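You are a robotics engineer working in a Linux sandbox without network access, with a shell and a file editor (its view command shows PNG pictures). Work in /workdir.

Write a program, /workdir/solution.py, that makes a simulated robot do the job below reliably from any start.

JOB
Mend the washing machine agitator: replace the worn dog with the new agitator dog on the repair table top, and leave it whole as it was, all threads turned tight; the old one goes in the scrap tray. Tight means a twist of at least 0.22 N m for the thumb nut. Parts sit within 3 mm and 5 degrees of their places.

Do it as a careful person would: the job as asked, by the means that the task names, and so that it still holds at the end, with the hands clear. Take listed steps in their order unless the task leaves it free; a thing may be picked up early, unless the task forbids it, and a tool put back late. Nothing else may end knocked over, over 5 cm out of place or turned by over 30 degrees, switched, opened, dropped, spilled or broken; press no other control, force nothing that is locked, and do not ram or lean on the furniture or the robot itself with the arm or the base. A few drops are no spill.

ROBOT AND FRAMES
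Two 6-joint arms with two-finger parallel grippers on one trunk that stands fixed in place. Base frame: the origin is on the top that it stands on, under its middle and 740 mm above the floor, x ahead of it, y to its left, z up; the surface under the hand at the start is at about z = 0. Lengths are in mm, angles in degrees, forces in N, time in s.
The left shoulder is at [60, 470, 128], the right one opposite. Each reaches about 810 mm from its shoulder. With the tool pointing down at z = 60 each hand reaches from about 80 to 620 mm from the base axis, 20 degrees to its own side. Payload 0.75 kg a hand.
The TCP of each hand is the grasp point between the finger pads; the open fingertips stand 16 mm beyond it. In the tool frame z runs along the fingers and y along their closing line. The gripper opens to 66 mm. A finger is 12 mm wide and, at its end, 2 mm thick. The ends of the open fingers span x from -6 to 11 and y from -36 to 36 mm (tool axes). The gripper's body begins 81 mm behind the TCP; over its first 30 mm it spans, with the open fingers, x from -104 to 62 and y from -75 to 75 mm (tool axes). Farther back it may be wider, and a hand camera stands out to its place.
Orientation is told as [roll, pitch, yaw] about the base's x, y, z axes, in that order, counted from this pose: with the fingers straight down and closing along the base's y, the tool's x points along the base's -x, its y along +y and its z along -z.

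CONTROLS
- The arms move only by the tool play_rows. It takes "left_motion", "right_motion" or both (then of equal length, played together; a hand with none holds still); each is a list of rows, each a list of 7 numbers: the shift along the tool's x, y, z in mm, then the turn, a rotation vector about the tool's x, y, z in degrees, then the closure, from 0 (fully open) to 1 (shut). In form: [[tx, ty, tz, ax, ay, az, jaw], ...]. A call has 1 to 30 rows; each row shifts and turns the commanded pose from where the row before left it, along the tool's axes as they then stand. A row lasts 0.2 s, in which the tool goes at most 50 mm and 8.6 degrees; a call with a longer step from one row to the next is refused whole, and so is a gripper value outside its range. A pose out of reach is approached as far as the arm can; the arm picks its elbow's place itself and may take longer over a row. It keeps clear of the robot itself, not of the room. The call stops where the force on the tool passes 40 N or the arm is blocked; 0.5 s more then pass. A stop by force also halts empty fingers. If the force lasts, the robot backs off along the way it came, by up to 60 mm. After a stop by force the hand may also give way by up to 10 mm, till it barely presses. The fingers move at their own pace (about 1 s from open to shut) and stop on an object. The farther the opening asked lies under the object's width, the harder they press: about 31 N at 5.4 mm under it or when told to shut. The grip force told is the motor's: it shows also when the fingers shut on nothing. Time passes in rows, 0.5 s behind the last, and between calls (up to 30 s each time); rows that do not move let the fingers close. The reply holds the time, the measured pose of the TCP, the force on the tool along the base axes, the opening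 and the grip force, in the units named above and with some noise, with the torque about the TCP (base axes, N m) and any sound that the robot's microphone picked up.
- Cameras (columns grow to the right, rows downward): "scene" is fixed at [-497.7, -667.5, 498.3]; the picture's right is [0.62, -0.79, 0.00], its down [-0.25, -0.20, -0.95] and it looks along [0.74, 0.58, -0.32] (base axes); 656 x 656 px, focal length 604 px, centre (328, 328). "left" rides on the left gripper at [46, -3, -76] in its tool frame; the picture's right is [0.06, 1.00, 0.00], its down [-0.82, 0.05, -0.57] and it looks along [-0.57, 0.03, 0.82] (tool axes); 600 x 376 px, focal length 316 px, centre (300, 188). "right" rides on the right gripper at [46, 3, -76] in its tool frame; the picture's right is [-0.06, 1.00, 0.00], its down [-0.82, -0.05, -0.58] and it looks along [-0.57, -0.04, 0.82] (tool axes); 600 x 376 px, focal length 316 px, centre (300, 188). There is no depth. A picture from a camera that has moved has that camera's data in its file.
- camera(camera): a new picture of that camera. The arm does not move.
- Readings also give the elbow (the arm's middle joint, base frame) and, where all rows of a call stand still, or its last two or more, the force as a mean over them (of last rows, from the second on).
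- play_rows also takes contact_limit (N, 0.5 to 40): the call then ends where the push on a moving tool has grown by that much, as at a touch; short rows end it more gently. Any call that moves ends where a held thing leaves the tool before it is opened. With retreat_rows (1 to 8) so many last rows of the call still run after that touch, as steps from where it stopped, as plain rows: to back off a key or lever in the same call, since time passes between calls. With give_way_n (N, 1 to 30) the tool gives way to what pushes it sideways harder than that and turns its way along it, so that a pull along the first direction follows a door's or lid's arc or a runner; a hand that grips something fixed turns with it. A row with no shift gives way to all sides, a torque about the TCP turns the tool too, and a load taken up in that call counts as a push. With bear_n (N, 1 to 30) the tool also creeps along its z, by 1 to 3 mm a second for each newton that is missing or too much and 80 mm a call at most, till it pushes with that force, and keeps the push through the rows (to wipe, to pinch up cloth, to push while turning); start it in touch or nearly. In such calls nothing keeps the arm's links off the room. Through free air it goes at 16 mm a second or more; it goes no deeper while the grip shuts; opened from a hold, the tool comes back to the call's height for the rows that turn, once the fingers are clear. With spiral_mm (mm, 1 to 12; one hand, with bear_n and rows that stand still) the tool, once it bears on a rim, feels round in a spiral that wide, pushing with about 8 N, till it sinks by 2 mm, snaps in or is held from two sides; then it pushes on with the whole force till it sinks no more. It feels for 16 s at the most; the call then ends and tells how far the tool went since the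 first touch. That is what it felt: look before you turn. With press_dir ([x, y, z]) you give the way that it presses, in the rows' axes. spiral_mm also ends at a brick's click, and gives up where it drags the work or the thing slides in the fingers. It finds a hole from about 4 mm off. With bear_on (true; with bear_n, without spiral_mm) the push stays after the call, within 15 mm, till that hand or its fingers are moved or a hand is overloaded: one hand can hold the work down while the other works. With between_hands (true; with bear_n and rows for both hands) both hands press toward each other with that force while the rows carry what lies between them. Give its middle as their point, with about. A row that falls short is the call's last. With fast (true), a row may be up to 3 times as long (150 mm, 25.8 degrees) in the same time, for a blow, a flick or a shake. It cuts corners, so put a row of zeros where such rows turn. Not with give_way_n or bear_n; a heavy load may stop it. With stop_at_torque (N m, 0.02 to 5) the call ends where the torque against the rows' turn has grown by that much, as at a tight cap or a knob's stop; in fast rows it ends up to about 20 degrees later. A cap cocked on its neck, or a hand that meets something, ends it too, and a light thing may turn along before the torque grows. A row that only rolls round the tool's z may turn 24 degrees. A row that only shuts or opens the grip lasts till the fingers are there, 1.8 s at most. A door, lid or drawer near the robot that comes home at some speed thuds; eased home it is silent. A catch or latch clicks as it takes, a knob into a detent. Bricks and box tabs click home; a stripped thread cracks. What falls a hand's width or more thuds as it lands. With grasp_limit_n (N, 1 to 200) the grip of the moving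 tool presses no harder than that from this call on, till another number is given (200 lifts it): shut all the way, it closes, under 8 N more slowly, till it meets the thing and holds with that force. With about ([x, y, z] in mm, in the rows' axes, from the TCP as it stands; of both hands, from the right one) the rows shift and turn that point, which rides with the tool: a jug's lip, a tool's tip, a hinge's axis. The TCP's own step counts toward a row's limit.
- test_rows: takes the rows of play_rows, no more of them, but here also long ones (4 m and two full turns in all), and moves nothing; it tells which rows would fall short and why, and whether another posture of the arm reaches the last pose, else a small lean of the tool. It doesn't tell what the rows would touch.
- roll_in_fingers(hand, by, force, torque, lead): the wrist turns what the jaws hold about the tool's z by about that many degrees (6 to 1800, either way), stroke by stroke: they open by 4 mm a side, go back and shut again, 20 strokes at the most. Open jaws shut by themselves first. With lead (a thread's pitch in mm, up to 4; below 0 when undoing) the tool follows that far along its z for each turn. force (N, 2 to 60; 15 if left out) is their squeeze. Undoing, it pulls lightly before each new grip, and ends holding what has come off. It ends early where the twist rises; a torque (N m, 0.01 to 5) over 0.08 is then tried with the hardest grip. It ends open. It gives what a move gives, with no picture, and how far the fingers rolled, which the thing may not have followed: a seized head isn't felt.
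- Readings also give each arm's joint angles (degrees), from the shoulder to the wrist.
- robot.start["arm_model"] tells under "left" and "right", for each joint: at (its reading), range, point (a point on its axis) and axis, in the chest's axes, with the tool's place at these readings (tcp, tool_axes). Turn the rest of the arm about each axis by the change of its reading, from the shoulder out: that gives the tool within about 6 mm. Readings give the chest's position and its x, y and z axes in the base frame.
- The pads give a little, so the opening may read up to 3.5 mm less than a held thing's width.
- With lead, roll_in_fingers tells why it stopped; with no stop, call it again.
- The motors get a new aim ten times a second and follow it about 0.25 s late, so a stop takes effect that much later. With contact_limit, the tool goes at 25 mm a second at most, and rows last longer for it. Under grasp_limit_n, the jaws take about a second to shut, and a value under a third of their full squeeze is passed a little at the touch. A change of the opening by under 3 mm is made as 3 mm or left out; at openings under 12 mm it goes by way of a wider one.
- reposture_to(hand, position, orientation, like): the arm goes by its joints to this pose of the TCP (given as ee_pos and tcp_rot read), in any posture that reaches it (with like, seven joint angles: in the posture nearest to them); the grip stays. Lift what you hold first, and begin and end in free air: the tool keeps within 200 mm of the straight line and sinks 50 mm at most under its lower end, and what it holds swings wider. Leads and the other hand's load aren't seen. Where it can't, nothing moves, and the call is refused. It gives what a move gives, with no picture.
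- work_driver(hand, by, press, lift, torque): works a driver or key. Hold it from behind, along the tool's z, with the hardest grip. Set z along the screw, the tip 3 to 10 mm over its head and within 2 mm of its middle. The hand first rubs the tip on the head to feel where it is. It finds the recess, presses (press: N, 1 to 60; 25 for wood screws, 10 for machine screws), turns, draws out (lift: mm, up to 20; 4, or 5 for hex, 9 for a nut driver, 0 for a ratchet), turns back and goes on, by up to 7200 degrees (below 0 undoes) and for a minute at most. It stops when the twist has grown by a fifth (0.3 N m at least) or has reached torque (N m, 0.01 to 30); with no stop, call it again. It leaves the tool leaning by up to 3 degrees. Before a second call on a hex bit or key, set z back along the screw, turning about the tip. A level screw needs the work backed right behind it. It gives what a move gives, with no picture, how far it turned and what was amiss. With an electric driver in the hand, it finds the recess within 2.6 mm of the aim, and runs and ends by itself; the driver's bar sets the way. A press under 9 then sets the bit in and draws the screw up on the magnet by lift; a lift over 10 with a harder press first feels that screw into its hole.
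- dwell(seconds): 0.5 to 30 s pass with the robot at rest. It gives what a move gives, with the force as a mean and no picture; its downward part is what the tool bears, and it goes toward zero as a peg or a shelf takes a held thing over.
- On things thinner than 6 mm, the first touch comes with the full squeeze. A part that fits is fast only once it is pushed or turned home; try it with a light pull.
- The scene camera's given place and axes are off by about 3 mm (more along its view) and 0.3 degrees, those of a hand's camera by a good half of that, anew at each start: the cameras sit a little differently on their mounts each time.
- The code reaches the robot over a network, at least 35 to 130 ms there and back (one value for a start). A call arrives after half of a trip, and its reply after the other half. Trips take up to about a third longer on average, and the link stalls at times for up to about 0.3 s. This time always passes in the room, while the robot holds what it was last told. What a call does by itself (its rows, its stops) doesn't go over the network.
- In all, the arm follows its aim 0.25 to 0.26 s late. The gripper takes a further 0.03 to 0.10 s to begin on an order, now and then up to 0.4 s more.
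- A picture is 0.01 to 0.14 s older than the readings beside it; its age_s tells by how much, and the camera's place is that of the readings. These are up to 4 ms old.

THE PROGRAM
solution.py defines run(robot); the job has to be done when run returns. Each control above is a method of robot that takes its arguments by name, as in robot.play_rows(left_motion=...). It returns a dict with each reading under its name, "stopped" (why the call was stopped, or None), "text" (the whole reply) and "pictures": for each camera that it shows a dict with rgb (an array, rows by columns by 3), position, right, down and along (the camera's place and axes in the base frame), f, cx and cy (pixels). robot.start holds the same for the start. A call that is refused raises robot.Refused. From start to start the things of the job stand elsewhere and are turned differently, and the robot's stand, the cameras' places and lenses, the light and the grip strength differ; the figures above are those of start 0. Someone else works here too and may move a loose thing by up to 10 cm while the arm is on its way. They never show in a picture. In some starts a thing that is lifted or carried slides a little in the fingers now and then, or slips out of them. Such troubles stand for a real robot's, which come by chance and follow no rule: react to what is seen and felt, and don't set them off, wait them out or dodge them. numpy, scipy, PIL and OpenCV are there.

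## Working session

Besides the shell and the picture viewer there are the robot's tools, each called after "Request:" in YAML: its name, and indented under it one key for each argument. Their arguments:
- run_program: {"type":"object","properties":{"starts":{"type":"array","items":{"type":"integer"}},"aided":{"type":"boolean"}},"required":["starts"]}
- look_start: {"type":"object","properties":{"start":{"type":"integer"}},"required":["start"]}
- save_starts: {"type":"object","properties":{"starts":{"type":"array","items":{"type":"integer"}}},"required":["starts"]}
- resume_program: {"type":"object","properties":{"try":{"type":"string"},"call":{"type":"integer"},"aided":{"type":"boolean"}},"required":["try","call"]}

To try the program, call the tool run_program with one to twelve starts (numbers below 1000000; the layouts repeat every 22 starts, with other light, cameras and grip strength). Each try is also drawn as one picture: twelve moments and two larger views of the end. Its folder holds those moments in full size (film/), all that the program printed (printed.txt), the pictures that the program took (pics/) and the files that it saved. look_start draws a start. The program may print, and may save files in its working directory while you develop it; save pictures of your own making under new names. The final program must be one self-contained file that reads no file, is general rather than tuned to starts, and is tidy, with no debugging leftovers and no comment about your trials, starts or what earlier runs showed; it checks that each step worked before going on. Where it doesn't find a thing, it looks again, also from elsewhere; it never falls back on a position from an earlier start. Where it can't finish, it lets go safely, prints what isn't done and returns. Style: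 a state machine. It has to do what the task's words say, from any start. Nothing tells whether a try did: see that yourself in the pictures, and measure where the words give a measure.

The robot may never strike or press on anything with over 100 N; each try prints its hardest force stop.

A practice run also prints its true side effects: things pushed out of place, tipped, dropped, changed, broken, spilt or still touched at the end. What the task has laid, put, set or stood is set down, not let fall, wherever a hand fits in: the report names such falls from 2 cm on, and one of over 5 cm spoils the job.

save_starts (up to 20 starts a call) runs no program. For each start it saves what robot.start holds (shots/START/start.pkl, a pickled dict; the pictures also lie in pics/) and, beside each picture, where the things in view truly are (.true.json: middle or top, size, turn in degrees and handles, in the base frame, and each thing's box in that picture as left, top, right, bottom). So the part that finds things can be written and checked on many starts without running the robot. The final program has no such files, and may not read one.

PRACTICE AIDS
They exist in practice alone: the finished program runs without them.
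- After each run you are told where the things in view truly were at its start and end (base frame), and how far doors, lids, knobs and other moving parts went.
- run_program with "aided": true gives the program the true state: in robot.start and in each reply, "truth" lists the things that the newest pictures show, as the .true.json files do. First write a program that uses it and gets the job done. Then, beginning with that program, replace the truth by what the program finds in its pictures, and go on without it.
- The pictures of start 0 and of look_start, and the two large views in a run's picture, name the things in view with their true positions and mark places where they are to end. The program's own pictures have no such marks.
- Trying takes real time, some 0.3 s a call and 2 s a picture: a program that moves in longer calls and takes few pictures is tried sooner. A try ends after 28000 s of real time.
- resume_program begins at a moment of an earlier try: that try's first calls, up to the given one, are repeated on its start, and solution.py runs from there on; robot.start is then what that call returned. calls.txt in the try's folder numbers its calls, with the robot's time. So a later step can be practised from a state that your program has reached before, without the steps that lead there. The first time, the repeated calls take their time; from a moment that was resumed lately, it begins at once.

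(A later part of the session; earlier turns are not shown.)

```bash
cd /workdir && cat src/e_arm.py src/f_calibration.py
```

```text
# ---------------------------------------------------------------- one arm

SAG = np.array([0, -0.145, -0.12, -0.85, -0.1, 0])  # degrees for each N m that the motors give way
FLEX = np.array([0, 0, 0, -0.3, -0.28, -3.0])  # degrees for each N m that the links bend beyond the readings
FRICTION, FRICTION_BY_LOAD = np.array([0.3, 0.02, 0.4, 0.12, 0.07, 0.29]), np.array([0, 0.088, 0, 0, 0, 0])
LOWEST, HIGHEST = np.array([-60, -60, 22, -100, 15, -172]), np.array([75, 68, 165, 100, 123, 172])
FINGER = np.array([(6.5, 0, 17), (-5, 0, 17), (6.5, 2.5, 17), (-17, 0, -55), (25, 25, -56), (-17, 60, -55),
                   (22, 60, -58)])
FINGER_BALLS = np.array([(0, 0, 10, 6), (0, 3, -8, 12), (0, 7, -30, 20), (0, 12, -55, 27)])
HAND_BALLS = np.array([(0, -55, -85, 27), (0, 0, -85, 27), (0, 55, -85, 27), (42, 0, -90, 22), (-80, 0, -115, 32),
                       (-45, 0, -120, 28), (0, 0, -140, 40), (0, 0, -200, 50)])
WIDEST = 66.


def camera_pose(picture):
    pose = shift(*picture['position'])
    axes = np.transpose([picture[axis] for axis in ('right', 'down', 'along')])
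    pose[:3, :3] = Rotation.from_matrix(axes).as_matrix()
    return pose


class Arm:
    """Moves the true tool, as far as the calibration knows it, in spite of soft joints and friction."""

    def __init__(self, robot, side):
        self.robot, self.side, self.sign = robot, side, 1 if side == 'left' else -1
        self.shoulder = shift(60, 470 * self.sign, 128)
        self.errors = np.zeros(12)  # of the six joints' zeros, and of the camera's seat
        self.load = self.hold = None  # the thing in the fingers, and its pose in the tool's frame
        self.closure = 0.
        self.wood = None  # the hues of the table top in this hand's camera
        self.note(robot.start)
        self.resume()
        self.mount = inv(self.shoulder @ links(self.joints)[2]) @ camera_pose(robot.start['pictures'][side])

    def note(self, reply):
        roll, pitch, yaw = reply[self.side + '_tcp_rot']
        reading = upright(*reply[self.side + '_ee_pos'], yaw) @ turn(1, pitch) @ turn(0, roll) @ DOWN
        self.joints = posture(inv(self.shoulder) @ reading)
        self.gap, self.lift = reply[self.side + '_finger_gap'], reply[self.side + '_force'][2]
        self.torque = reply[self.side + '_torque'][2]

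    def resume(self):
        """Takes the command up again from where the arm stands."""
        self.command = links(self.joints + SAG * weight(self.joints))[2]
        self.trim, self.bias = np.zeros(6), np.zeros(6)

    def tool(self, joints):
        return self.shoulder @ links(joints + self.errors[:6] + FLEX * weight(joints))[2]

    @property
    def pose(self):
        return self.tool(self.joints)

    @property
    def eye(self):
        return twist(self.errors[6:]) @ self.mount

    def solve(self, pose):
        joints = posture(inv(self.shoulder) @ pose) - self.errors[:6]
        return joints - FLEX * weight(joints)

    def leeway(self, joints):
        """How far the joints are from their nearest limit; below 0 where the arm cannot go."""
        inward = joints * [-self.sign, 1, 1, 1, 1, 1]
        return np.nan_to_num(np.minimum(inward - LOWEST, HIGHEST - inward).min(-1), nan=-99)

    def send(self, commands, **options):
        """Plays the commanded poses; tells whether a stop that was asked for ended them."""
        rows = [[*step.round(4).tolist(), self.closure]
                for step in untwist(inv(np.array([self.command, *commands[:-1]])) @ commands)]
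        self.command, stop = commands[-1], None
        for first in range(0, len(rows), 30):
            reply = self.robot.play_rows(**{self.side + '_motion': rows[first:first + 30]}, **options)
            self.note(reply)
            stop = reply['stopped'] or ('out of reach' if 'out of reach' in reply['text'] else None)
            if stop:
                self.resume()
                break
        if self.load and self.gap < self.load.width - 6:
            raise Lost(self.load, 'has left the fingers')
        if stop and not options:
            raise Blocked(f'the {self.side} arm was stopped: {stop}')
        return bool(stop)

    def follow(self, path, touching=False):
        """Runs through the postures, leading each joint by its friction. In free air it learns from the miss."""
        last, way, ways = self.joints, np.zeros(6), []
        for joints in path:
            moved = abs(joints - last) > 0.03
            way, last = np.where(moved, np.sign(joints - last), way), np.where(moved, joints, last)
            ways.append(way)
        torques, sweep = weight(path), abs(path[-1] - self.joints)
        self.trim = self.bias + (self.trim - self.bias) * np.exp(-sweep / 1.5)
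        rest = path + SAG * torques + self.trim
        commands = rest + np.array(ways) * (FRICTION + FRICTION_BY_LOAD * abs(torques))
        if touching:
            self.send(links(commands)[2])
            return
        self.send(links(np.vstack([commands, commands[-1], commands[-1], rest[-1]]))[2])
        self.trim = self.trim - np.clip(self.joints - path[-1], -2, 2) * np.where(way != 0, 0.8, 0.5)
        self.bias = self.bias + (self.trim - self.bias) * 0.3 * (sweep > 1)

    def line(self, start, goal, step=25.):
        move, spin = goal[:3, 3] - start[:3, 3], untwist(inv(start) @ goal) * [0, 0, 0, 1, 1, 1]
        count = int(max(norm(move) / step, norm(spin) / 6)) + 1
        share = np.arange(1, count + 1)[:, None] / count
        return self.solve(shift(*(move * share).T) @ start @ twist(spin * share))

    def arc(self, start, goal):
        """The postures of a move by the joints."""
        ends = self.solve(np.array([start, goal]))
        if np.isnan(ends).any():
            return ends
        fine = np.linspace(*ends, 30)
        tools = self.tool(fine)
        steps = untwist(inv(tools[:-1]) @ tools[1:])
        count = int(29 * max(norm(steps[:, :3], axis=1).max() / 35, norm(steps[:, 3:], axis=1).max() / 7)) + 1
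        return np.linspace(*ends, count + 1)[1:]

    def go(self, goal, step=25., touching=False):
        path = self.line(self.pose, goal, step)
        if self.leeway(path).min() < min(-1., self.leeway(self.joints) - 0.5):
            raise Blocked(f'the {self.side} arm cannot reach far enough')
        self.follow(path, touching)

    def rise(self, height, step=25.):
        self.go(shift(z=height) @ self.pose, step)

    def settle(self, goal, within=0.8, tries=5):
        """Creeps onto the goal, with as few joints as will do."""
        scale = np.array([within, within, 1, 0.6, 0.6, 0.7])
        for _ in range(tries):
            miss = offset(self.pose, goal) / scale
            if max(norm(miss[:2]), *abs(miss)) < 1:
                return
            rates = np.array([offset(tool, goal) / scale - miss for tool in self.tool(self.joints + np.eye(6) / 10)]).T
            for used in ([3, 4], [3, 4, 5], [1, 3, 4], [2, 3, 4], [0, 3, 4, 5], [1, 2, 3, 4], range(6)):
                change = np.zeros(6)
                change[used] = -np.linalg.lstsq(rates[:, used], miss, rcond=None)[0]
                if abs(miss + rates @ change).max() < 0.8:
                    break
            self.follow((self.joints + change / 10)[None])

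    def lower(self, goal, step):
        """Goes straight down to the goal, step by step till something bears; tells how far above it that was."""
        drop, lifts = self.pose[2, 3] - goal[2, 3], []
        for height in np.linspace(drop, 0, int(abs(drop) / step) + 2)[1:]:
            self.follow(self.solve(shift(z=height) @ goal)[None], touching=True)
            before, drop = drop, self.pose[2, 3] - goal[2, 3]
            lifts.append(self.lift)
            if self.lift > lifts[0] + 13 or (drop - height > 2.8 and before - drop < 0.3 * step):
                break
        return drop

    def relax(self):
        self.follow(self.joints[None], touching=True)

    def spin(self, angle, advance=0., step=20., **options):
        """Turns the tool about its own axis, clockwise from above, and moves it on like a screw."""
        share = np.linspace(0, 1, int(abs(angle) / step) + 2)[1:]
        return self.send(self.command @ shift(z=advance * share) @ turn(2, angle * share), **options)

    def grip(self, gap):
        self.closure = float(np.clip(1 - gap / WIDEST, 0, 1))
        if gap:
            self.load = None
        self.send(self.command[None])

    def balls(self, joints, gap, load=None):
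        """The middles and radii of balls that cover the forearm, the hand and its load."""
        elbow, _, tool = (self.shoulder @ link for link in links(joints + self.errors[:6]))
        fingers = [(FINGER_BALLS + [0, gap / 2, 0, 0]) * [1, side, 1, 1] for side in (1, -1)]
        hand = np.vstack([*fingers, HAND_BALLS])
        if load:
            hand = np.vstack([hand, np.c_[carry(self.hold, load.hull), np.zeros(len(load.hull))]])
        middles = np.concatenate([carry(tool, hand[:, :3]), carry(elbow, lattice([0], [0], [0, 80, 160, 240]))], -2)
        return middles, np.r_[hand[:, 3], np.full(4, 42)]

    def look(self):
        return View(self, self.robot.camera(camera=self.side)['pictures'][self.side])
# ---------------------------------------------------------------- calibration

Sighting = collections.namedtuple('Sighting', 'arm joints seen stand weight')
LIKELY_ERRORS = np.array([1, 1, 1, 3, 1.5, 2.5, 1.5, 1.5, 3, 0.2, 0.2, 0.2])


class Calibration:
    """Learns the errors of joints and cameras from pictures of a round shape that stands upright on the table."""

    def __init__(self, arms, shape):
        self.arms, self.shape = arms, shape
        self.stands, self.sightings = [], []

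    def add(self, view):
        """Takes in a picture of the shape at its latest stand; tells whether it showed the shape well."""
        view.place()
        stand, slack = self.stands[-1], (80, 80, 40, 5, 5, 1)
        if len(view.edges(self.shape, stand)[0]) < 400:
            return False
        far = stand
        for across, up, tilts, blur in ((span(80, 10), span(25, 25), span(6, 6), 5),
                                        (span(14, 7), span(24, 12), span(6, 3), 3),
                                        (span(6, 3), span(10, 5), span(3, 1.5), 1.5)):
            steps = lattice(across, across, up, tilts, tilts, [0])
            steps[:, :3] += np.cross([0, 0, 150], np.radians(steps[:, 3:]))
            far = view.search(self.shape, far, steps, blur)
        near = view.search(self.shape, stand, shifts(6, 1.5, 6, 2), 1)
        fit = max((view.refine(self.shape, guess, stand, slack, windows=(5, 4, 3, 3, 2, 1.5, 1.5))
                   for guess in (far, near)), key=lambda fit: fit.edges)
        if fit.edges < 0.58 or fit.colour < 0.15:
            return False
        blur = 0.3 + 0.4 * view.grain(self.shape, stand)
        doubt = inv(fit.information[:5, :5] + np.eye(5) / 900) * 4 + np.diag([blur, blur, blur, 0.15, 0.15]) ** 2
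        self.sightings.append(Sighting(view.arm, view.joints, inv(view.pose) @ fit.pose, len(self.stands) - 1,
                                       np.linalg.cholesky(inv(doubt)).T))
        self.solve()
        return True

    def misses(self, unknowns):
        stands, misses = unknowns[24:].reshape(-1, 2), []
        for arm, errors in zip(self.arms, unknowns[:24].reshape(2, 12)):
            arm.errors = errors
            misses.append(errors / LIKELY_ERRORS)
            own = [sighting[1:] for sighting in self.sightings if sighting.arm is arm]
            if own:
                joints, seen, stand, weights = map(np.array, zip(*own))
                poses = arm.tool(joints) @ arm.eye @ seen
                miss = np.c_[poses[:, :2, 3] - stands[stand], poses[:, 2, 3], np.degrees(poses[:, 1::-1, 2]) * [-1, 1]]
                misses.append((weights @ miss[..., None]).ravel())
        return np.concatenate(misses)

    def solve(self):
        unknowns = np.concatenate([arm.errors for arm in self.arms] + [stand[:2, 3] for stand in self.stands])
        for loss in ('soft_l1', 'cauchy'):
            unknowns = least_squares(self.misses, unknowns, loss=loss, f_scale=2.5, max_nfev=25).x
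        self.misses(unknowns)
        self.stands = [upright(*place) for place in unknowns[24:].reshape(-1, 2)]
```

```bash
cd /workdir && cat src/g_room.py
```

```text
# ---------------------------------------------------------------- the things on the table

CLEAR_OF_STUD = 222.  # the height of a part's bottom when it is lifted off the agitator
HOVER = 35.  # how far above its aim a hand pauses to look
LEANS = (0, -15, 15, -30, 30, -42, 42, -52, 52)
TABLE = lattice(np.arange(-60, 600, 20), span(700, 20), [0])


class Thing:
    """Its shape is what a camera sees, its bulk what an arm keeps away from. It has a pose while it is known to
    stand on the table. It is sought at each of the yaws, then fitted by each of its sides, give or take twirl."""

    sides = (0,)

    def __init__(self, name, shape, bulk, radius, yaws=(0,), twirl=0.):
        self.name, self.shape, self.bulk, self.radius, self.yaws, self.twirl = name, shape, bulk, radius, yaws, twirl
        self.pose = None


class Part(Thing):
    """The fingers open to opening, take it at the height grip and then read width. On the agitator its bottom lies
    at the height seat, and it meets nothing above the height gate."""

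    def __init__(self, name, shape, radius, height, grip, width, opening, seat, gate):
        super().__init__(name, shape, Shape(rings=[(0, radius, 0, height)]), radius)
        self.grip, self.width, self.opening, self.seat, self.gate = grip, width, opening, shift(z=seat), gate
        self.hull = np.vstack([[0, 0, 0], circle(radius, 0, 30)[::2, :3], circle(radius, 0.7 * height, 30)[::2, :3]])
        self.grasps, self.seated_grasps = np.arange(0, 360, 30), np.arange(0, 360, 15)

    def holds(self, yaws, leans=(0,)):
        """Its poses in the frame of a tool that grips it at these yaws and leans."""
        yaw, lean = lattice(yaws, leans).T
        return inv(shift(z=self.grip - 9) @ turn(2, yaw) @ turn(1, lean) @ DOWN @ shift(z=-9))


class Dog(Part):
    """In its pocket it is held with the camera on the side of its teeth."""

    def __init__(self, name, shape):
        super().__init__(name, shape, radius=12, height=22, grip=25, width=17.3, opening=32, seat=112, gate=121)
        self.sides = self.grasps = np.arange(0, 360, 90)
        self.seated_grasps, self.seat, self.twirl = [180], POCKETS[0], 45


class Agitator:
    """The base, turned as its carrier is, with the parts that are on it."""

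    name, radius, yaws, sides = 'agitator', 110, (0,), (0,)

    def __init__(self, *parts):
        self.parts, self.pose = list(parts), None

    def has(self, name):
        return any(part.name == name for part in self.parts)

    def without(self, *left_out):
        """What shows of it; the sleeve hides carrier and dogs, and the cup the nut."""
        hidden = ['new dog', 'worn dog'] * self.has('sleeve') + ['nut'] * self.has('cup')
        shown = [part.shape.at(part.seat) for part in self.parts if part not in left_out and part.name not in hidden]
        return sum(shown, BASE + (STUD if self.has('sleeve') else CARRIER))

    @property
    def shape(self):
        return self.without()

    @property
    def bulk(self):
        return Shape(rings=[(0, 110, 0, 22), (0, 88, 0, 42), (0, 62, 0, 156), (0, 44, 0, 210 + 24 * self.has('cup'))])

    @property
    def twirl(self):
        return 0 if self.has('sleeve') else 8


Move = collections.namedtuple('Move', 'effort arm hold goal')


class Room:
    """What is known of the things on the table, and where that lets the arms go."""

    def __init__(self):
        self.cup = Part('cup', CUP, radius=42, height=73, grip=71, width=28, opening=54, seat=161, gate=185)
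        self.nut = Part('nut', NUT, radius=17, height=18, grip=20, width=32.5, opening=48, seat=176, gate=213)
        self.retainer = Part('retainer', RETAINER, radius=45, height=20, grip=24, width=38.4, opening=54, seat=156,
                             gate=213)
        self.sleeve = Part('sleeve', SLEEVE, radius=62, height=96, grip=99, width=46.2, opening=66, seat=60, gate=140)
        self.worn_dog, self.new_dog = Dog('worn dog', WORN_DOG), Dog('new dog', NEW_DOG)
        self.agitator = Agitator(self.worn_dog, self.sleeve, self.retainer, self.nut, self.cup)
        self.tray = Thing('scrap tray', TRAY, block((-65, 65), (-50, 50), 0, 22), 65, np.arange(0, 180, 30), 23)
        self.leaflet = Thing('leaflet', LEAFLET, LEAFLET, 210, span(30, 10) - 90, 8)
        self.clutter = TABLE[:1]  # the points of the table that were not seen to be bare

    def note_clutter(self, views):
        bare = np.max([view.sample(view.tone(WOOD), view.pixels(TABLE)[None])[0] for view in views], 0) > 0.1
        self.clutter = TABLE[~bare & (apart(shift(*TABLE.T), self.agitator.pose) > 150)]

    def standing(self, *ignored):
        things = (self.agitator, self.tray, self.leaflet, self.cup, self.nut, self.retainer, self.sleeve,
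                  self.worn_dog, self.new_dog)
        return [thing for thing in things if thing.pose is not None and thing not in ignored]

    def place_of(self, part):
        return self.agitator.pose @ part.seat if part in self.agitator.parts else part.pose

    def blockers(self, view, *ignored):
        """The shapes that may hide something from the view, with their poses."""
        load = [(view.arm.load.shape, view.tool @ view.arm.hold)] if view.arm.load else []
        return FIXTURES + load + [(thing.shape, thing.pose) for thing in self.standing(*ignored)]

    def distance(self, points, *ignored):
        bulks = FIXTURES + [(thing.bulk, thing.pose) for thing in self.standing(*ignored)]
        return np.min([bulk.distance(carry(inv(pose), points)) for bulk, pose in bulks], 0)

    def clearance(self, arm, joints, gap, *ignored, load=None, low=0.):
        """How near each posture comes to anything. For the fingers' ends the table counts as lower by low."""
        middles, radii = arm.balls(joints, gap, load)
        table = middles[..., 2] + np.where(radii < 15, low, 5)
        return (np.minimum(self.distance(middles, *ignored), table) - radii).min(-1)

    def effort(self, arm, tools, gap, *ignored):
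        """How awkward each pose of the tool is; infinite where the arm cannot take it."""
        joints = arm.solve(tools)
        leeway = arm.leeway(joints)
        room = np.zeros(leeway.shape)
        room[leeway > 0] = self.clearance(arm, joints[leeway > 0], gap, *ignored, low=40)
        effort = (3 * ramp(leeway, 14, 0) ** 2 + 10 * ramp(room, 45, 5) ** 2 + abs(joints[..., 5]) / 600
                  + (180 - tilt_of(tools)) / 20)
        return np.where(room > 5, effort, np.inf)

    @staticmethod
    def hover(pose, hold):
        """Where the tool waits above a pose of a part: on the agitator, clear of the stud."""
        height = pose[..., 2, 3]
        return shift(z=np.maximum(HOVER, (CLEAR_OF_STUD - height) * (height > 45))) @ pose @ inv(hold)

    def handling(self, arm, part, poses, holds, *ignored):
        """For each pose of the part and each hold, the effort of taking it up or setting it down there."""
        poses = poses[:, None]
        return np.maximum(*(self.effort(arm, tools, part.opening, part, *ignored)
                            for tools in (poses @ inv(holds), self.hover(poses, holds))))

    def spots(self, part, step=25):
        """Bare places on the table for the part, and how cramped each is."""
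        places = lattice(np.arange(40, 520, step), span(610, step), [0])
        room = np.minimum(self.distance(places, part), cKDTree(self.clutter).query(places)[0]) - part.radius
        poses = shift(*places[room > 16].T)[:, None] @ turn(2, np.arange(0, 360, 60))
        return poses.reshape(-1, 4, 4), np.repeat(4 * ramp(room[room > 16], 70, 16) ** 2, 6)

    def plan(self, arms, part, goals, costs=0., within=None):
        """The next move that brings the part to one of the goals within the tray or the agitator, or on the table;
        where no hand can do it in one, a move to a spot on the way. A hand that holds the part goes on with it."""
        seated, moves, ways = part in self.agitator.parts, [], []
        for arm in arms:
            if arm.load is part:
                holds, take = arm.hold[None], np.zeros(1)
            elif any(other.load is part for other in arms):
                continue
            else:
                holds = part.holds(part.seated_grasps) if seated else part.holds(part.grasps, LEANS)
                take = self.handling(arm, part, self.place_of(part)[None], holds, self.support(part))[0]
            holds, take = holds[take < np.inf], take[take < np.inf]
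            if len(holds):
                ways.append((arm, holds, take))
                effort = take + self.finish(arm, part, goals, holds, within) + np.reshape(costs, (-1, 1))
                moves.append(cheapest(effort, arm, holds, goals))
        if within and all(move.effort > 9 for move in moves):
            spots, onward = self.spots(part, 45)
            every = part.holds(part.grasps, span(30, 30))
            onward = onward + apart(spots, goals[0]) / 200
            onward = onward + np.min([(self.handling(arm, part, spots, every)
                                       + self.finish(arm, part, goals, every, within).min(0)).min(1)
                                      for arm in arms], 0)
            spots, onward = spots[onward < np.inf], onward[onward < np.inf]
            for arm, holds, take in ways:
                effort = take + self.handling(arm, part, spots, holds) + onward[:, None] + 5
                moves.append(cheapest(effort, arm, holds, spots))
        return best_of(moves, f'no hand can bring the {part.name} to its place')

    def support(self, part):
        """What the part stands in."""
        if part in self.agitator.parts:
            return self.agitator
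        return self.tray if apart(part.pose, self.tray.pose) < 50 else None

    def finish(self, arm, part, goals, holds, within):
        """The effort of each goal with each hold; on the agitator only holds like the part's seated ones will do."""
        effort = self.handling(arm, part, goals, holds, within)
        if within is self.agitator:
            axes = np.einsum('hij,sij->hs', holds[:, :3, :3], part.holds(part.seated_grasps)[:, :3, :3])
            effort[:, axes.max(1) < 1 + 2 * np.cos(np.radians(14))] = np.inf
        return effort

    def hauling(self, arms, goal):
        """The best way to slide the agitator by its cup straight to the goal."""
        start, moves = self.agitator.pose, []
        poses = nudge(start, np.linspace(0, 1, 7)[:, None] * offset(goal, start) * [1, 1, 0, 0, 0, 0])
        room = (self.distance(poses[:, :3, 3], self.agitator) - self.agitator.radius)
        holds = self.cup.holds(np.arange(0, 360, 15), span(40, 10))
        for arm in arms:
            effort = self.handling(arm, self.cup, poses @ self.cup.seat, holds, self.agitator).max(0, keepdims=True)
            cramped = 6 * ramp(room[1:].min(), 60, 10) ** 2 if room.min() > min(12, room[0] - 1) else np.inf
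            moves.append(cheapest(effort + cramped, arm, holds, poses[-1:]))
        return best_of(moves, 'no hand can slide the agitator')

    def workplace(self, arms):
        """The arm that is to work on the agitator, where that should stand for it, and where its parts will wait."""
        home, options = self.agitator.pose, []
        for arm in arms:
            poses = nudge(home, shifts(280, 10))
            poses = poses[self.distance(poses[:, :3, 3], self.agitator) > self.agitator.radius + 16]
            effort = self.handling(arm, self.sleeve, poses @ self.sleeve.seat, self.sleeve.holds(span(120, 120)),
                                   self.agitator).min(1) + apart(poses, home) / 70 + (apart(poses, home) > 0)
            poses, effort = poses[effort < np.inf], effort[effort < np.inf]
            # All round the stud the hand must have room, and but for the wrist's roll reach the pockets.
            pockets = turn(2, np.arange(0, 360, 30)) @ POCKETS[0] @ inv(self.worn_dog.holds([180]))
            joints = arm.solve(poses[:, None] @ pockets)
            leeway = arm.leeway(joints * [1, 1, 1, 1, 1, 0]).min(1)
            room = self.clearance(arm, joints, self.nut.opening, self.agitator).min(1)
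            effort += 4 * ramp(leeway, 8, 0) ** 2 + 6 * ramp(room, 45, 10) ** 2
            options += [(effort[i], arm, poses[i]) for i in np.flatnonzero((leeway > 1) & (room > 10))]
        tried, plans = [], []
        for effort, arm, pose in sorted(options, key=lambda option: option[0]):
            if len(plans) < 4 and len(tried) < 20 and all(apart(pose, other) > 35 for other in tried):
                tried.append(pose)
                with contextlib.suppress(Blocked):
                    effort += self.hauling(arms, pose).effort if apart(pose, home) else 0
                    carrying, berths = self.rehearse(arms, arm, pose)
                    plans.append((effort + carrying / 3, arm, pose, berths))
        if not plans:
            raise Failure('there is no place where a hand can work on the agitator')
        return min(plans, key=lambda plan: plan[0])[1:]

    def rehearse(self, arms, worker, pose):
        """The effort of all the carrying if the agitator stood at the pose, and the parts' berths. The biggest part
        chooses first; the middle of the table stays free for passing things from hand to hand."""
        room, effort, berths = copy.deepcopy(self), 0., {}
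        room.agitator.pose = pose
        for part in (room.sleeve, room.cup, room.retainer, room.nut):
            spots, costs = room.spots(part)
            costs += (3 * ramp(abs(spots[:, 1, 3]), 240, 80) + 4 * ramp(apart(spots, room.new_dog.pose), 170, 70)
                      + apart(spots, pose) / 300)
            move = room.plan([worker], part, spots, costs)
            room.agitator.parts.remove(part)
            part.pose, berths[part.name], effort = move.goal, move.goal, effort + move.effort
        effort += room.plan(arms, room.worn_dog, *room.scrap(), room.tray).effort
        return effort + room.plan(arms, room.new_dog, pose @ POCKETS, 0, room.agitator).effort, berths

    def seek(self, thing, shape, views):
        """All places for the thing, and how well the colours there agree with the shape's in the views."""
        step = np.clip(thing.radius / 4, 8, 20)
        places = lattice(np.arange(-60, 600, step), span(700, step), [0])
        places = places[self.distance(places, thing) > 0]
        middles, scores = places + [0, 0, shape.skin[:, 2].mean()], np.zeros((len(places), len(thing.yaws)))
        poses = shift(*places.T)[:, None] @ turn(2, thing.yaws)
        for view in views:
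            eye = view.pose[:3, 3]
            behind = eye + (middles - eye) * eye[2] / (eye[2] - middles[:, 2:])
            seen = view.open_to(behind, shift(), self.blockers(view, thing))
            seen &= norm(view.pixels(middles) - view.centre, axis=1) < 450
            scores[seen] += view.colour(shape, poses[seen].reshape(-1, 4, 4)).clip(0).reshape(-1, len(thing.yaws))
        return poses.reshape(-1, 4, 4), scores.ravel()

    def scrap(self):
        places = lattice([-20, 0, 20], [0], [4], np.arange(0, 360, 30))
        return self.tray.pose @ upright(*places.T), abs(places[:, 0]) / 20

    def vantage(self, arm, thing, point, distances, tried, lowest=110., aim=17.):
        """The effort and pose of the tool for a good look at the point, unlike those from the postures tried."""
        yaw, lean, distance = lattice(np.arange(0, 360, 20), span(45, 15), distances).T
        sight = arm.eye[:3, 3] + distance[:, None] * turn(1, -aim)[:3, 2]
        tools = shift(*point) @ turn(2, yaw) @ turn(1, lean) @ DOWN @ shift(*-sight.T)
        joints, eyes = arm.solve(tools), (tools @ arm.eye)[:, None, :3, 3]
        effort = self.effort(arm, tools, WIDEST) + distance / 100 + 5 * ramp(abs(joints[:, 3]), 35, 60)
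        effort += 10 * (self.distance(point + (eyes - point) * np.linspace(0.1, 1, 16)[:, None], thing).min(1) < 5)
        for other in tried:
            effort += 8 * ramp(norm((joints - other) * [1, 1, 1, 1.5, 1.5, 0.5], axis=1), 80, 0)
        effort = np.where((tools[:, 2, 3] > lowest) & (effort < np.inf), effort, np.inf)
        return effort.min(), tools[effort.argmin()]

    def route(self, arm, goal):
        """The legs of a way to the goal: straight there if that is clear, else up or in, across, and down."""
        def detours(pose):
            out = pose[:2, 3] - arm.shoulder[:2, 3]
            straight = shift(*pose[:3, 3]) @ turn(2, yaw_of(pose)) @ DOWN
            for height, radius in lattice([0, 160, 270, 340, 400], [900, 420, 320, 220]):
                step = [*out * (min(radius / norm(out), 1) - 1), max(height - pose[2, 3], 0)]
                if any(step):
                    yield shift(*step) @ (pose if radius > 500 else straight)

        def safety(legs):
            path = np.vstack([arm.joints, *legs])
            if arm.leeway(path).min() < min(0, *arm.leeway(path[[0, -1]]) - 0.5):
                return -np.inf
            path = np.linspace(path[:-1], path[1:], 2).reshape(-1, 6)
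            path = np.vstack([path, (path[:len(path) // 2] + path[len(path) // 2:]) / 2])
            places = arm.tool(path)[:, :3, 3]
            ends = np.minimum(*(norm(places - pose[:3, 3], axis=1) for pose in (start, goal)))
            room = self.clearance(arm, path, arm.gap, load=arm.load)
            return min((room + np.maximum(28 - 0.15 * ends, 0)).min(), 30)

        start = arm.pose
        if safety([arm.arc(start, goal)]) >= 30:
            return [arm.arc(start, goal)]
        ups = [(start, [])] + [(via, [arm.line(start, via)]) for via in detours(start)]
        downs = [(goal, [])] + [(via, [arm.line(via, goal)]) for via in detours(goal)]
        ups, downs = ([(via, legs) for via, legs in ends if not legs or arm.leeway(legs[0]).min() > -1]
                      for ends in (ups, downs))
        ways = sorted((up + [arm.arc(top, far)] + down for top, up in ups for far, down in downs),
                      key=lambda legs: sum(map(len, legs)) + 2 * len(legs))
        best = (12, None)
        for legs in ways:
            best = max(best, (safety(legs), legs), key=lambda way: way[0])
            if best[0] >= 30:
                break
        if not best[1]:
            raise Blocked(f'there is no clear way for the {arm.side} arm')
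        return best[1]


def cheapest(efforts, arm, holds, goals):
    """The move of least effort, from a table of goals by holds."""
    if not efforts.size:
        return Move(np.inf, arm, None, None)
    goal, hold = np.unravel_index(efforts.argmin(), efforts.shape)
    return Move(efforts[goal, hold], arm, holds[hold], goals[goal])


def best_of(moves, trouble):
    if all(move.effort == np.inf for move in moves):
        raise Blocked(trouble)
    return min(moves, key=lambda move: move.effort)
```

```bash
cd /workdir && cat src/h_scout.py src/i_fitter.py
```

```text
# ---------------------------------------------------------------- moving about and looking

class Scout:
    """Finds the things and keeps track of them. Only one arm at a time is away from its rest."""

    def __init__(self, robot):
        self.arms = [Arm(robot, side) for side in ('left', 'right')]
        self.room = Room()
        self.agitator = self.room.agitator
        self.calibration = Calibration(self.arms, self.agitator.shape)

    def fly(self, arm, goal):
        for leg in self.room.route(arm, goal):
            arm.follow(leg)

    def rest(self, arm):
        goal = upright(260, 470 * arm.sign, 360) @ DOWN
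        if norm(offset(arm.pose, goal)[:3]) > 50:
            self.fly(arm, goal)

    def travel(self, arm, goal):
        for other in self.arms:
            if other is not arm:
                self.rest(other)
        self.fly(arm, goal)

    def sweep(self, arm):
        """Looks all round from high up, and learns the table's colour."""
        views = []
        for yaw in arm.sign * np.arange(105, -196, -60):
            self.travel(arm, upright(245, 250 * arm.sign, 350, yaw) @ shift(-80) @ DOWN)
            views.append(arm.look())
        near = TABLE[(abs(TABLE[:, 0] - 220) < 230) & (abs(TABLE[:, 1]) < 550)]
        hues = np.vstack([view.sample(view.hues, view.pixels(near)[None])[0][view.shows(near, ())] for view in views])
        hues = hues[hues[:, 2] > np.median(hues[:, 2]) - 0.7]
        arm.wood = np.median(hues[hues[:, 0] > np.percentile(hues[:, 0], 40)], 0).astype(np.float32)
        return views

    def guess(self, thing, shape, views):
        poses, scores = self.room.seek(thing, shape, views)
        thing.pose = poses[scores.argmax()]

    def learn(self, views):
        """Calibrates on the views that show most of the agitator first; those that fail get a second turn."""
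        shape, stand = self.calibration.shape, self.calibration.stands[-1]
        views = sorted(views, key=lambda view: -len(view.edges(shape, stand)[0]))
        for _ in range(2):
            views = [view for view in views if not self.calibration.add(view)]
        self.agitator.pose = self.calibration.stands[-1]
        return len(views)

    def circle_agitator(self, arm, count, lowest):
        """Calibrates the arm on count views of the agitator from postures as unlike as may be."""
        views = []
        while count:
            if len(views) == 10:
                raise Failure(f'the {arm.side} camera cannot make out the agitator')
            middle, tried = self.agitator.pose[:3, 3] + [0, 0, 130], [view.joints for view in views]
            self.travel(arm, self.room.vantage(arm, self.agitator, middle, (250, 320, 410, 530, 680), tried, lowest)[1])
            views.append(arm.look())
            count -= not self.learn(views[-1:])
        return views

    def look_at(self, thing, point, distance, views):
        """A view of the point, by the hand that is best placed, unlike the earlier views."""
        lowest = 320 if thing in (self.agitator, self.room.leaflet) else 140
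        options = []
        for arm in self.arms:
            tried = [view.joints for view in views if view.arm is arm]
            options.append((*self.room.vantage(arm, thing, point, distance * np.array([1, 1.3, 1.7, 2.2]), tried,
                                               lowest), arm))
        effort, pose, arm = min(options, key=lambda option: option[0])
        if effort == np.inf:
            return None
        self.travel(arm, pose)
        return arm.look()

    def sight(self, view, thing, guess, reach):
        """Takes the thing's pose from the view; tells whether the view showed it within reach of the guess."""
        blockers = self.room.blockers(view, thing)
        fits = [view.find(thing.shape, guess @ turn(2, side), reach, thing.twirl, blockers) for side in thing.sides]
        fit = max(fits, key=lambda fit: fit.edges + fit.colour / 4)
        if fit.edges < 0.45 or fit.colour < 0.15:
            return False
        thing.pose = upright(*fit.pose[:3, 3], yaw_of(fit.pose))
        return True

    def inspect(self, arm, thing):
        """Measures the thing afresh from where the arm stands."""
        view = arm.look()
        if not self.sight(view, thing, thing.pose, 10):
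            raise Lost(thing, 'is not where it was')
        return view

    def locate(self, thing, earlier=()):
        """Finds the thing by its colours, and makes sure by a close look. As long as it does not show, the hands
        look at what they have not seen of the table, nearest first to where it was."""
        origin = upright(250, 0) if thing.pose is None else thing.pose
        middle, views, refuted = thing.shape.skin[:, :3].mean(0), [], []
        unseen = TABLE[np.argsort(apart(shift(*TABLE.T), origin))]
        unseen = unseen[self.room.distance(unseen, thing) > 15]

        def likeliest():
            poses, scores = self.room.seek(thing, thing.shape, [*earlier, *views])
            scores *= sum(apart(poses, pose) < 30 for pose in refuted) < 2
            return poses[scores.argmax()] if scores.max() > 0.2 else None

        guess = likeliest() if earlier else origin
        while len(views) < 14 and len(unseen):
            if guess is None:
                view = self.look_at(thing, unseen[0], 350, views)
                unseen = unseen[norm(unseen - unseen[0], axis=1) > 60]
            else:
                view = self.look_at(thing, carry(guess, middle[None])[0], 150 + 1.5 * thing.radius, views)
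                refuted.append(guess)
            if view:
                views.append(view)
                unseen = unseen[~view.shows(unseen, self.room.blockers(view, thing))]
                if guess is not None and self.sight(view, thing, guess, 12 + thing.radius / 2):
                    return views
            guess = likeliest()
        raise Failure(f'the {thing.name} cannot be found')

    def gauge(self, view, part):
        """How far the part lies above its place on the agitator, or None if it is not there."""
        place, blockers = self.agitator.pose @ part.seat, [(self.agitator.without(part), self.agitator.pose)]
        pose = view.search(part.shape, place, shifts(0, 1, 9, 0.25), 0.5, blockers)
        fit = view.refine(part.shape, pose, pose, (1, 1, 0.3, 1, 1, 0.1 + part.twirl / 15), blockers)
        return pose[2, 3] - place[2, 3] if fit.edges > 0.45 and fit.colour > 0.15 else None

    def behold(self, arm):
        """Measures how the load lies in the fingers."""
        view, part = arm.look(), arm.load
        expected = view.tool @ arm.hold
        poses = view.tool @ twist(lattice(span(6, 1), span(1, 1), span(8, 1), [0], span(12, 4), [0])) @ arm.hold
        pose = poses[view.scores(part.shape, poses, expected, 1).argmax()]
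        fit = view.refine(part.shape, pose, expected, (3, 1, 1.5, 0.5, 1.5, 0.1 + part.twirl / 45), axes=view.tool)
        if fit.edges < 0.4 or fit.colour < 0.15:
            raise Lost(part, 'lies askew in the fingers')
        arm.hold = inv(view.tool) @ fit.pose
# ---------------------------------------------------------------- handling the parts

PITCH = 1.25  # of the stud's thread
NUT_DOWN, NUT_LOOSE = 176., 183.  # the height of the nut when it is tight, and when it lies on the thread's end
PROBES = 1.3 * np.array([(0, 0), (1, 0), (-1, 0), (0, 1), (0, -1), (1, 1), (-1, -1), (1, -1), (-1, 1), (2, 0), (-2, 0)])


class Fitter(Scout):
    """Takes parts up, carries them, and sets them down or in."""

    def holder(self, part):
        return self.agitator if part in self.agitator.parts else part

    def approach(self, part, plan):
        """Takes hold of the part as the plan says. The plan is made anew till a look from above bears it out."""
        for _ in range(4):
            move, place = plan(), self.room.place_of(part)
            move.arm.grip(part.opening)
            self.travel(move.arm, self.room.hover(place, move.hold))
            self.inspect(move.arm, self.holder(part))
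            if abs(offset(self.room.place_of(part), place)).max() < 8:
                break
        arm, grasp = move.arm, self.room.place_of(part) @ inv(move.hold)
        arm.go(shift(z=28) @ grasp)
        arm.settle(shift(z=28) @ grasp, 1.5, 3)
        if arm.lower(grasp, 7) > 5:
            raise Lost(self.holder(part), 'stops the open fingers')
        self.inspect(arm, self.holder(part))
        self.clasp(arm, part, move.hold)
        return arm

    def clasp(self, arm, part, hold):
        place = self.room.place_of(part)
        if abs(offset(place @ inv(hold), arm.pose)).max() > 12:
            raise Lost(self.holder(part), 'has moved')
        arm.settle(place @ inv(hold), 0.7)
        arm.grip(0)
        if abs(arm.gap - part.width) > 5:
            raise Lost(part, 'was missed by the fingers')
        arm.load, arm.hold = part, shift(*(inv(arm.pose) @ place - hold)[:3, 3] * [1, 0, 1]) @ hold

    def lift(self, arm):
        """Draws the gripped part up, slowly at first."""
        part = arm.load
        goal = self.room.hover(arm.pose @ arm.hold, arm.hold)
        if part in self.agitator.parts:
            self.agitator.parts.remove(part)
        part.pose = None
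        arm.go(shift(z=14) @ arm.pose, 2.5, touching=True)
        arm.go(goal, 12)
        self.behold(arm)

    def release(self, arm):
        """Opens the fingers without a jerk and takes them straight up."""
        part, goal = arm.load, self.room.hover(arm.pose @ arm.hold, arm.hold)
        arm.relax()
        arm.grip(part.opening)
        arm.go(goal, 12)

    def set_down(self, arm, place):
        part = arm.load
        self.travel(arm, self.room.hover(place, arm.hold))
        self.behold(arm)
        goal = place @ inv(arm.hold)
        arm.go(shift(z=12) @ goal)
        if arm.lower(shift(z=-10) @ goal, 3) > 17:
            raise Blocked(f'the {part.name} meets something above the table')
        part.pose = upright(*(arm.pose @ arm.hold)[:3, 3], yaw_of(arm.pose @ arm.hold))
        self.release(arm)
        self.inspect(arm, part)

    def put_aside(self, arm, berth):
        """Sets the load down on a free spot near the berth."""
        spots, cramped = self.room.spots(arm.load)
        self.set_down(arm, self.room.plan([arm], arm.load, spots, cramped / 4 + apart(spots, berth) / 20).goal)

    def fetch(self, part, goals, within):
        """Gets the part into a hand that can bring it to one of the goals, passing it by the table if need be."""
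        def plan():
            return self.room.plan(self.arms, part, *goals(), within)

        for _ in range(4):
            if not any(arm.load for arm in self.arms):
                self.lift(self.approach(part, plan))
            move = plan()
            if apart(move.goal, within.pose) < 40:
                return move.arm
            self.set_down(move.arm, move.goal)
        raise Failure(f'the {part.name} cannot be brought to the {within.name}')

    def insert(self, arm, part, high):
        """Lowers the part onto the agitator till it rests at most high above its seat; where it meets a rim, it is
        tried again a little to the side."""
        self.travel(arm, self.room.hover(self.agitator.pose @ part.seat, arm.hold))
        for x, y in PROBES:
            self.behold(arm)
            goal = self.agitator.pose @ part.seat @ inv(arm.hold) @ shift(x, y)
            gate = shift(z=part.gate - part.seat[2, 3]) @ goal
            arm.go(gate, 12)
            arm.settle(gate, 0.5, 6)
            height = arm.lower(shift(z=-8) @ goal, 2.5 if part.radius < 40 else 3.5) - 8
            if height < -4:
                raise Lost(self.agitator, f'is not under the {part.name}')
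            if height < high:
                self.agitator.parts.append(part)
                return height
            arm.go(shift(z=gate[2, 3] - arm.pose[2, 3]) @ arm.pose, 6)
        raise Lost(self.agitator, f'does not take the {part.name}')

    def press_cup(self, arm):
        """Pushes the gripped cup home; tells how high above its seat it then is."""
        place = arm.pose @ arm.hold
        height = place[2, 3] - (self.agitator.pose @ arm.load.seat)[2, 3]
        arm.go(shift(z=-7 - max(height, 0)) @ arm.pose, 1.5, touching=True)
        return height + (arm.pose @ arm.hold - place)[2, 3]

    def slide(self, goal, within):
        """Slides the whole agitator along the table by its cup. The hand trails, so it aims beyond the goal."""
        for _ in range(5):
            if apart(self.agitator.pose, goal) <= within:
                return
            arm = self.approach(self.room.cup, lambda: self.room.hauling(self.arms, goal))
            end = shift(*offset(goal, self.agitator.pose)[:2]) @ arm.pose
            start, aim = arm.pose, shift(z=-1.5) @ end
            try:
                for _ in range(4):
                    arm.go(aim, 8, touching=True)
                    if apart(arm.pose, end) < 1:
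                        break
                    aim = shift(*offset(end, arm.pose)[:2] * 0.8) @ aim
            finally:
                self.agitator.pose = shift(*offset(arm.pose, start)[:2]) @ self.agitator.pose
            arm.relax()
            self.press_cup(arm)
            self.release(arm)
            self.inspect(arm, self.agitator)
        raise Failure('the agitator does not slide into place')

    def nut_hold(self, arm, roll):
        """The move by which the arm holds the nut on the stud with its wrist at that roll."""
        nut = self.room.nut
        holds = nut.holds(np.arange(0, 360, 5))
        rolls = arm.solve(self.agitator.pose @ nut.seat @ inv(holds))[:, 5]
        return cheapest(abs(rolls - roll)[None], arm, holds, [None])

    def regrip_nut(self, arm, roll):
        """Lets the nut go, rolls the wrist, and takes the nut again where it is seen; tells its height."""
        nut = self.room.nut
        arm.relax()
        arm.grip(nut.opening)
        arm.spin(roll - arm.joints[5])
        height = self.gauge(self.inspect(arm, self.agitator), nut)
        if height is None:
            raise Lost(nut, 'is not seen on the stud')
        nut.seat = shift(z=height) @ nut.seat
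        self.clasp(arm, nut, nut.holds([yaw_of(arm.pose) - yaw_of(self.agitator.pose)])[0])
        return nut.seat[2, 3]

    def turn_nut(self, arm, angle, press, **options):
        """Turns the gripped nut, bearing on it by press; tells whether a stop ended that."""
        nut, roll = self.room.nut, arm.joints[5]
        arm.go(shift(z=-press) @ arm.pose, touching=True)
        stopped = arm.spin(angle, angle * PITCH / 360, **options)
        nut.seat = shift(z=max(nut.seat[2, 3] - (arm.joints[5] - roll) * PITCH / 360, NUT_DOWN))
        return stopped

    def free(self, arm):
        """Leaves the hand open and clear of everything; a loose part in it is set down."""
        part = arm.load
        if part and arm.gap < part.width - 6:
            arm.load = None
            if part not in self.agitator.parts:
                part.pose = upright(*arm.pose[:2, 3])
        elif part in self.agitator.parts:
            self.release(arm)
        if not arm.load and arm.gap < 60:
            arm.grip(arm.gap + 12)
        floor = CLEAR_OF_STUD if apart(arm.pose, self.agitator.pose) < 110 else HOVER
        drop = floor + (arm.load.grip if arm.load else 40) - arm.pose[2, 3]
        if drop > 0:
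            arm.rise(drop, 10)
        if arm.load:
            self.put_aside(arm, arm.pose)
```

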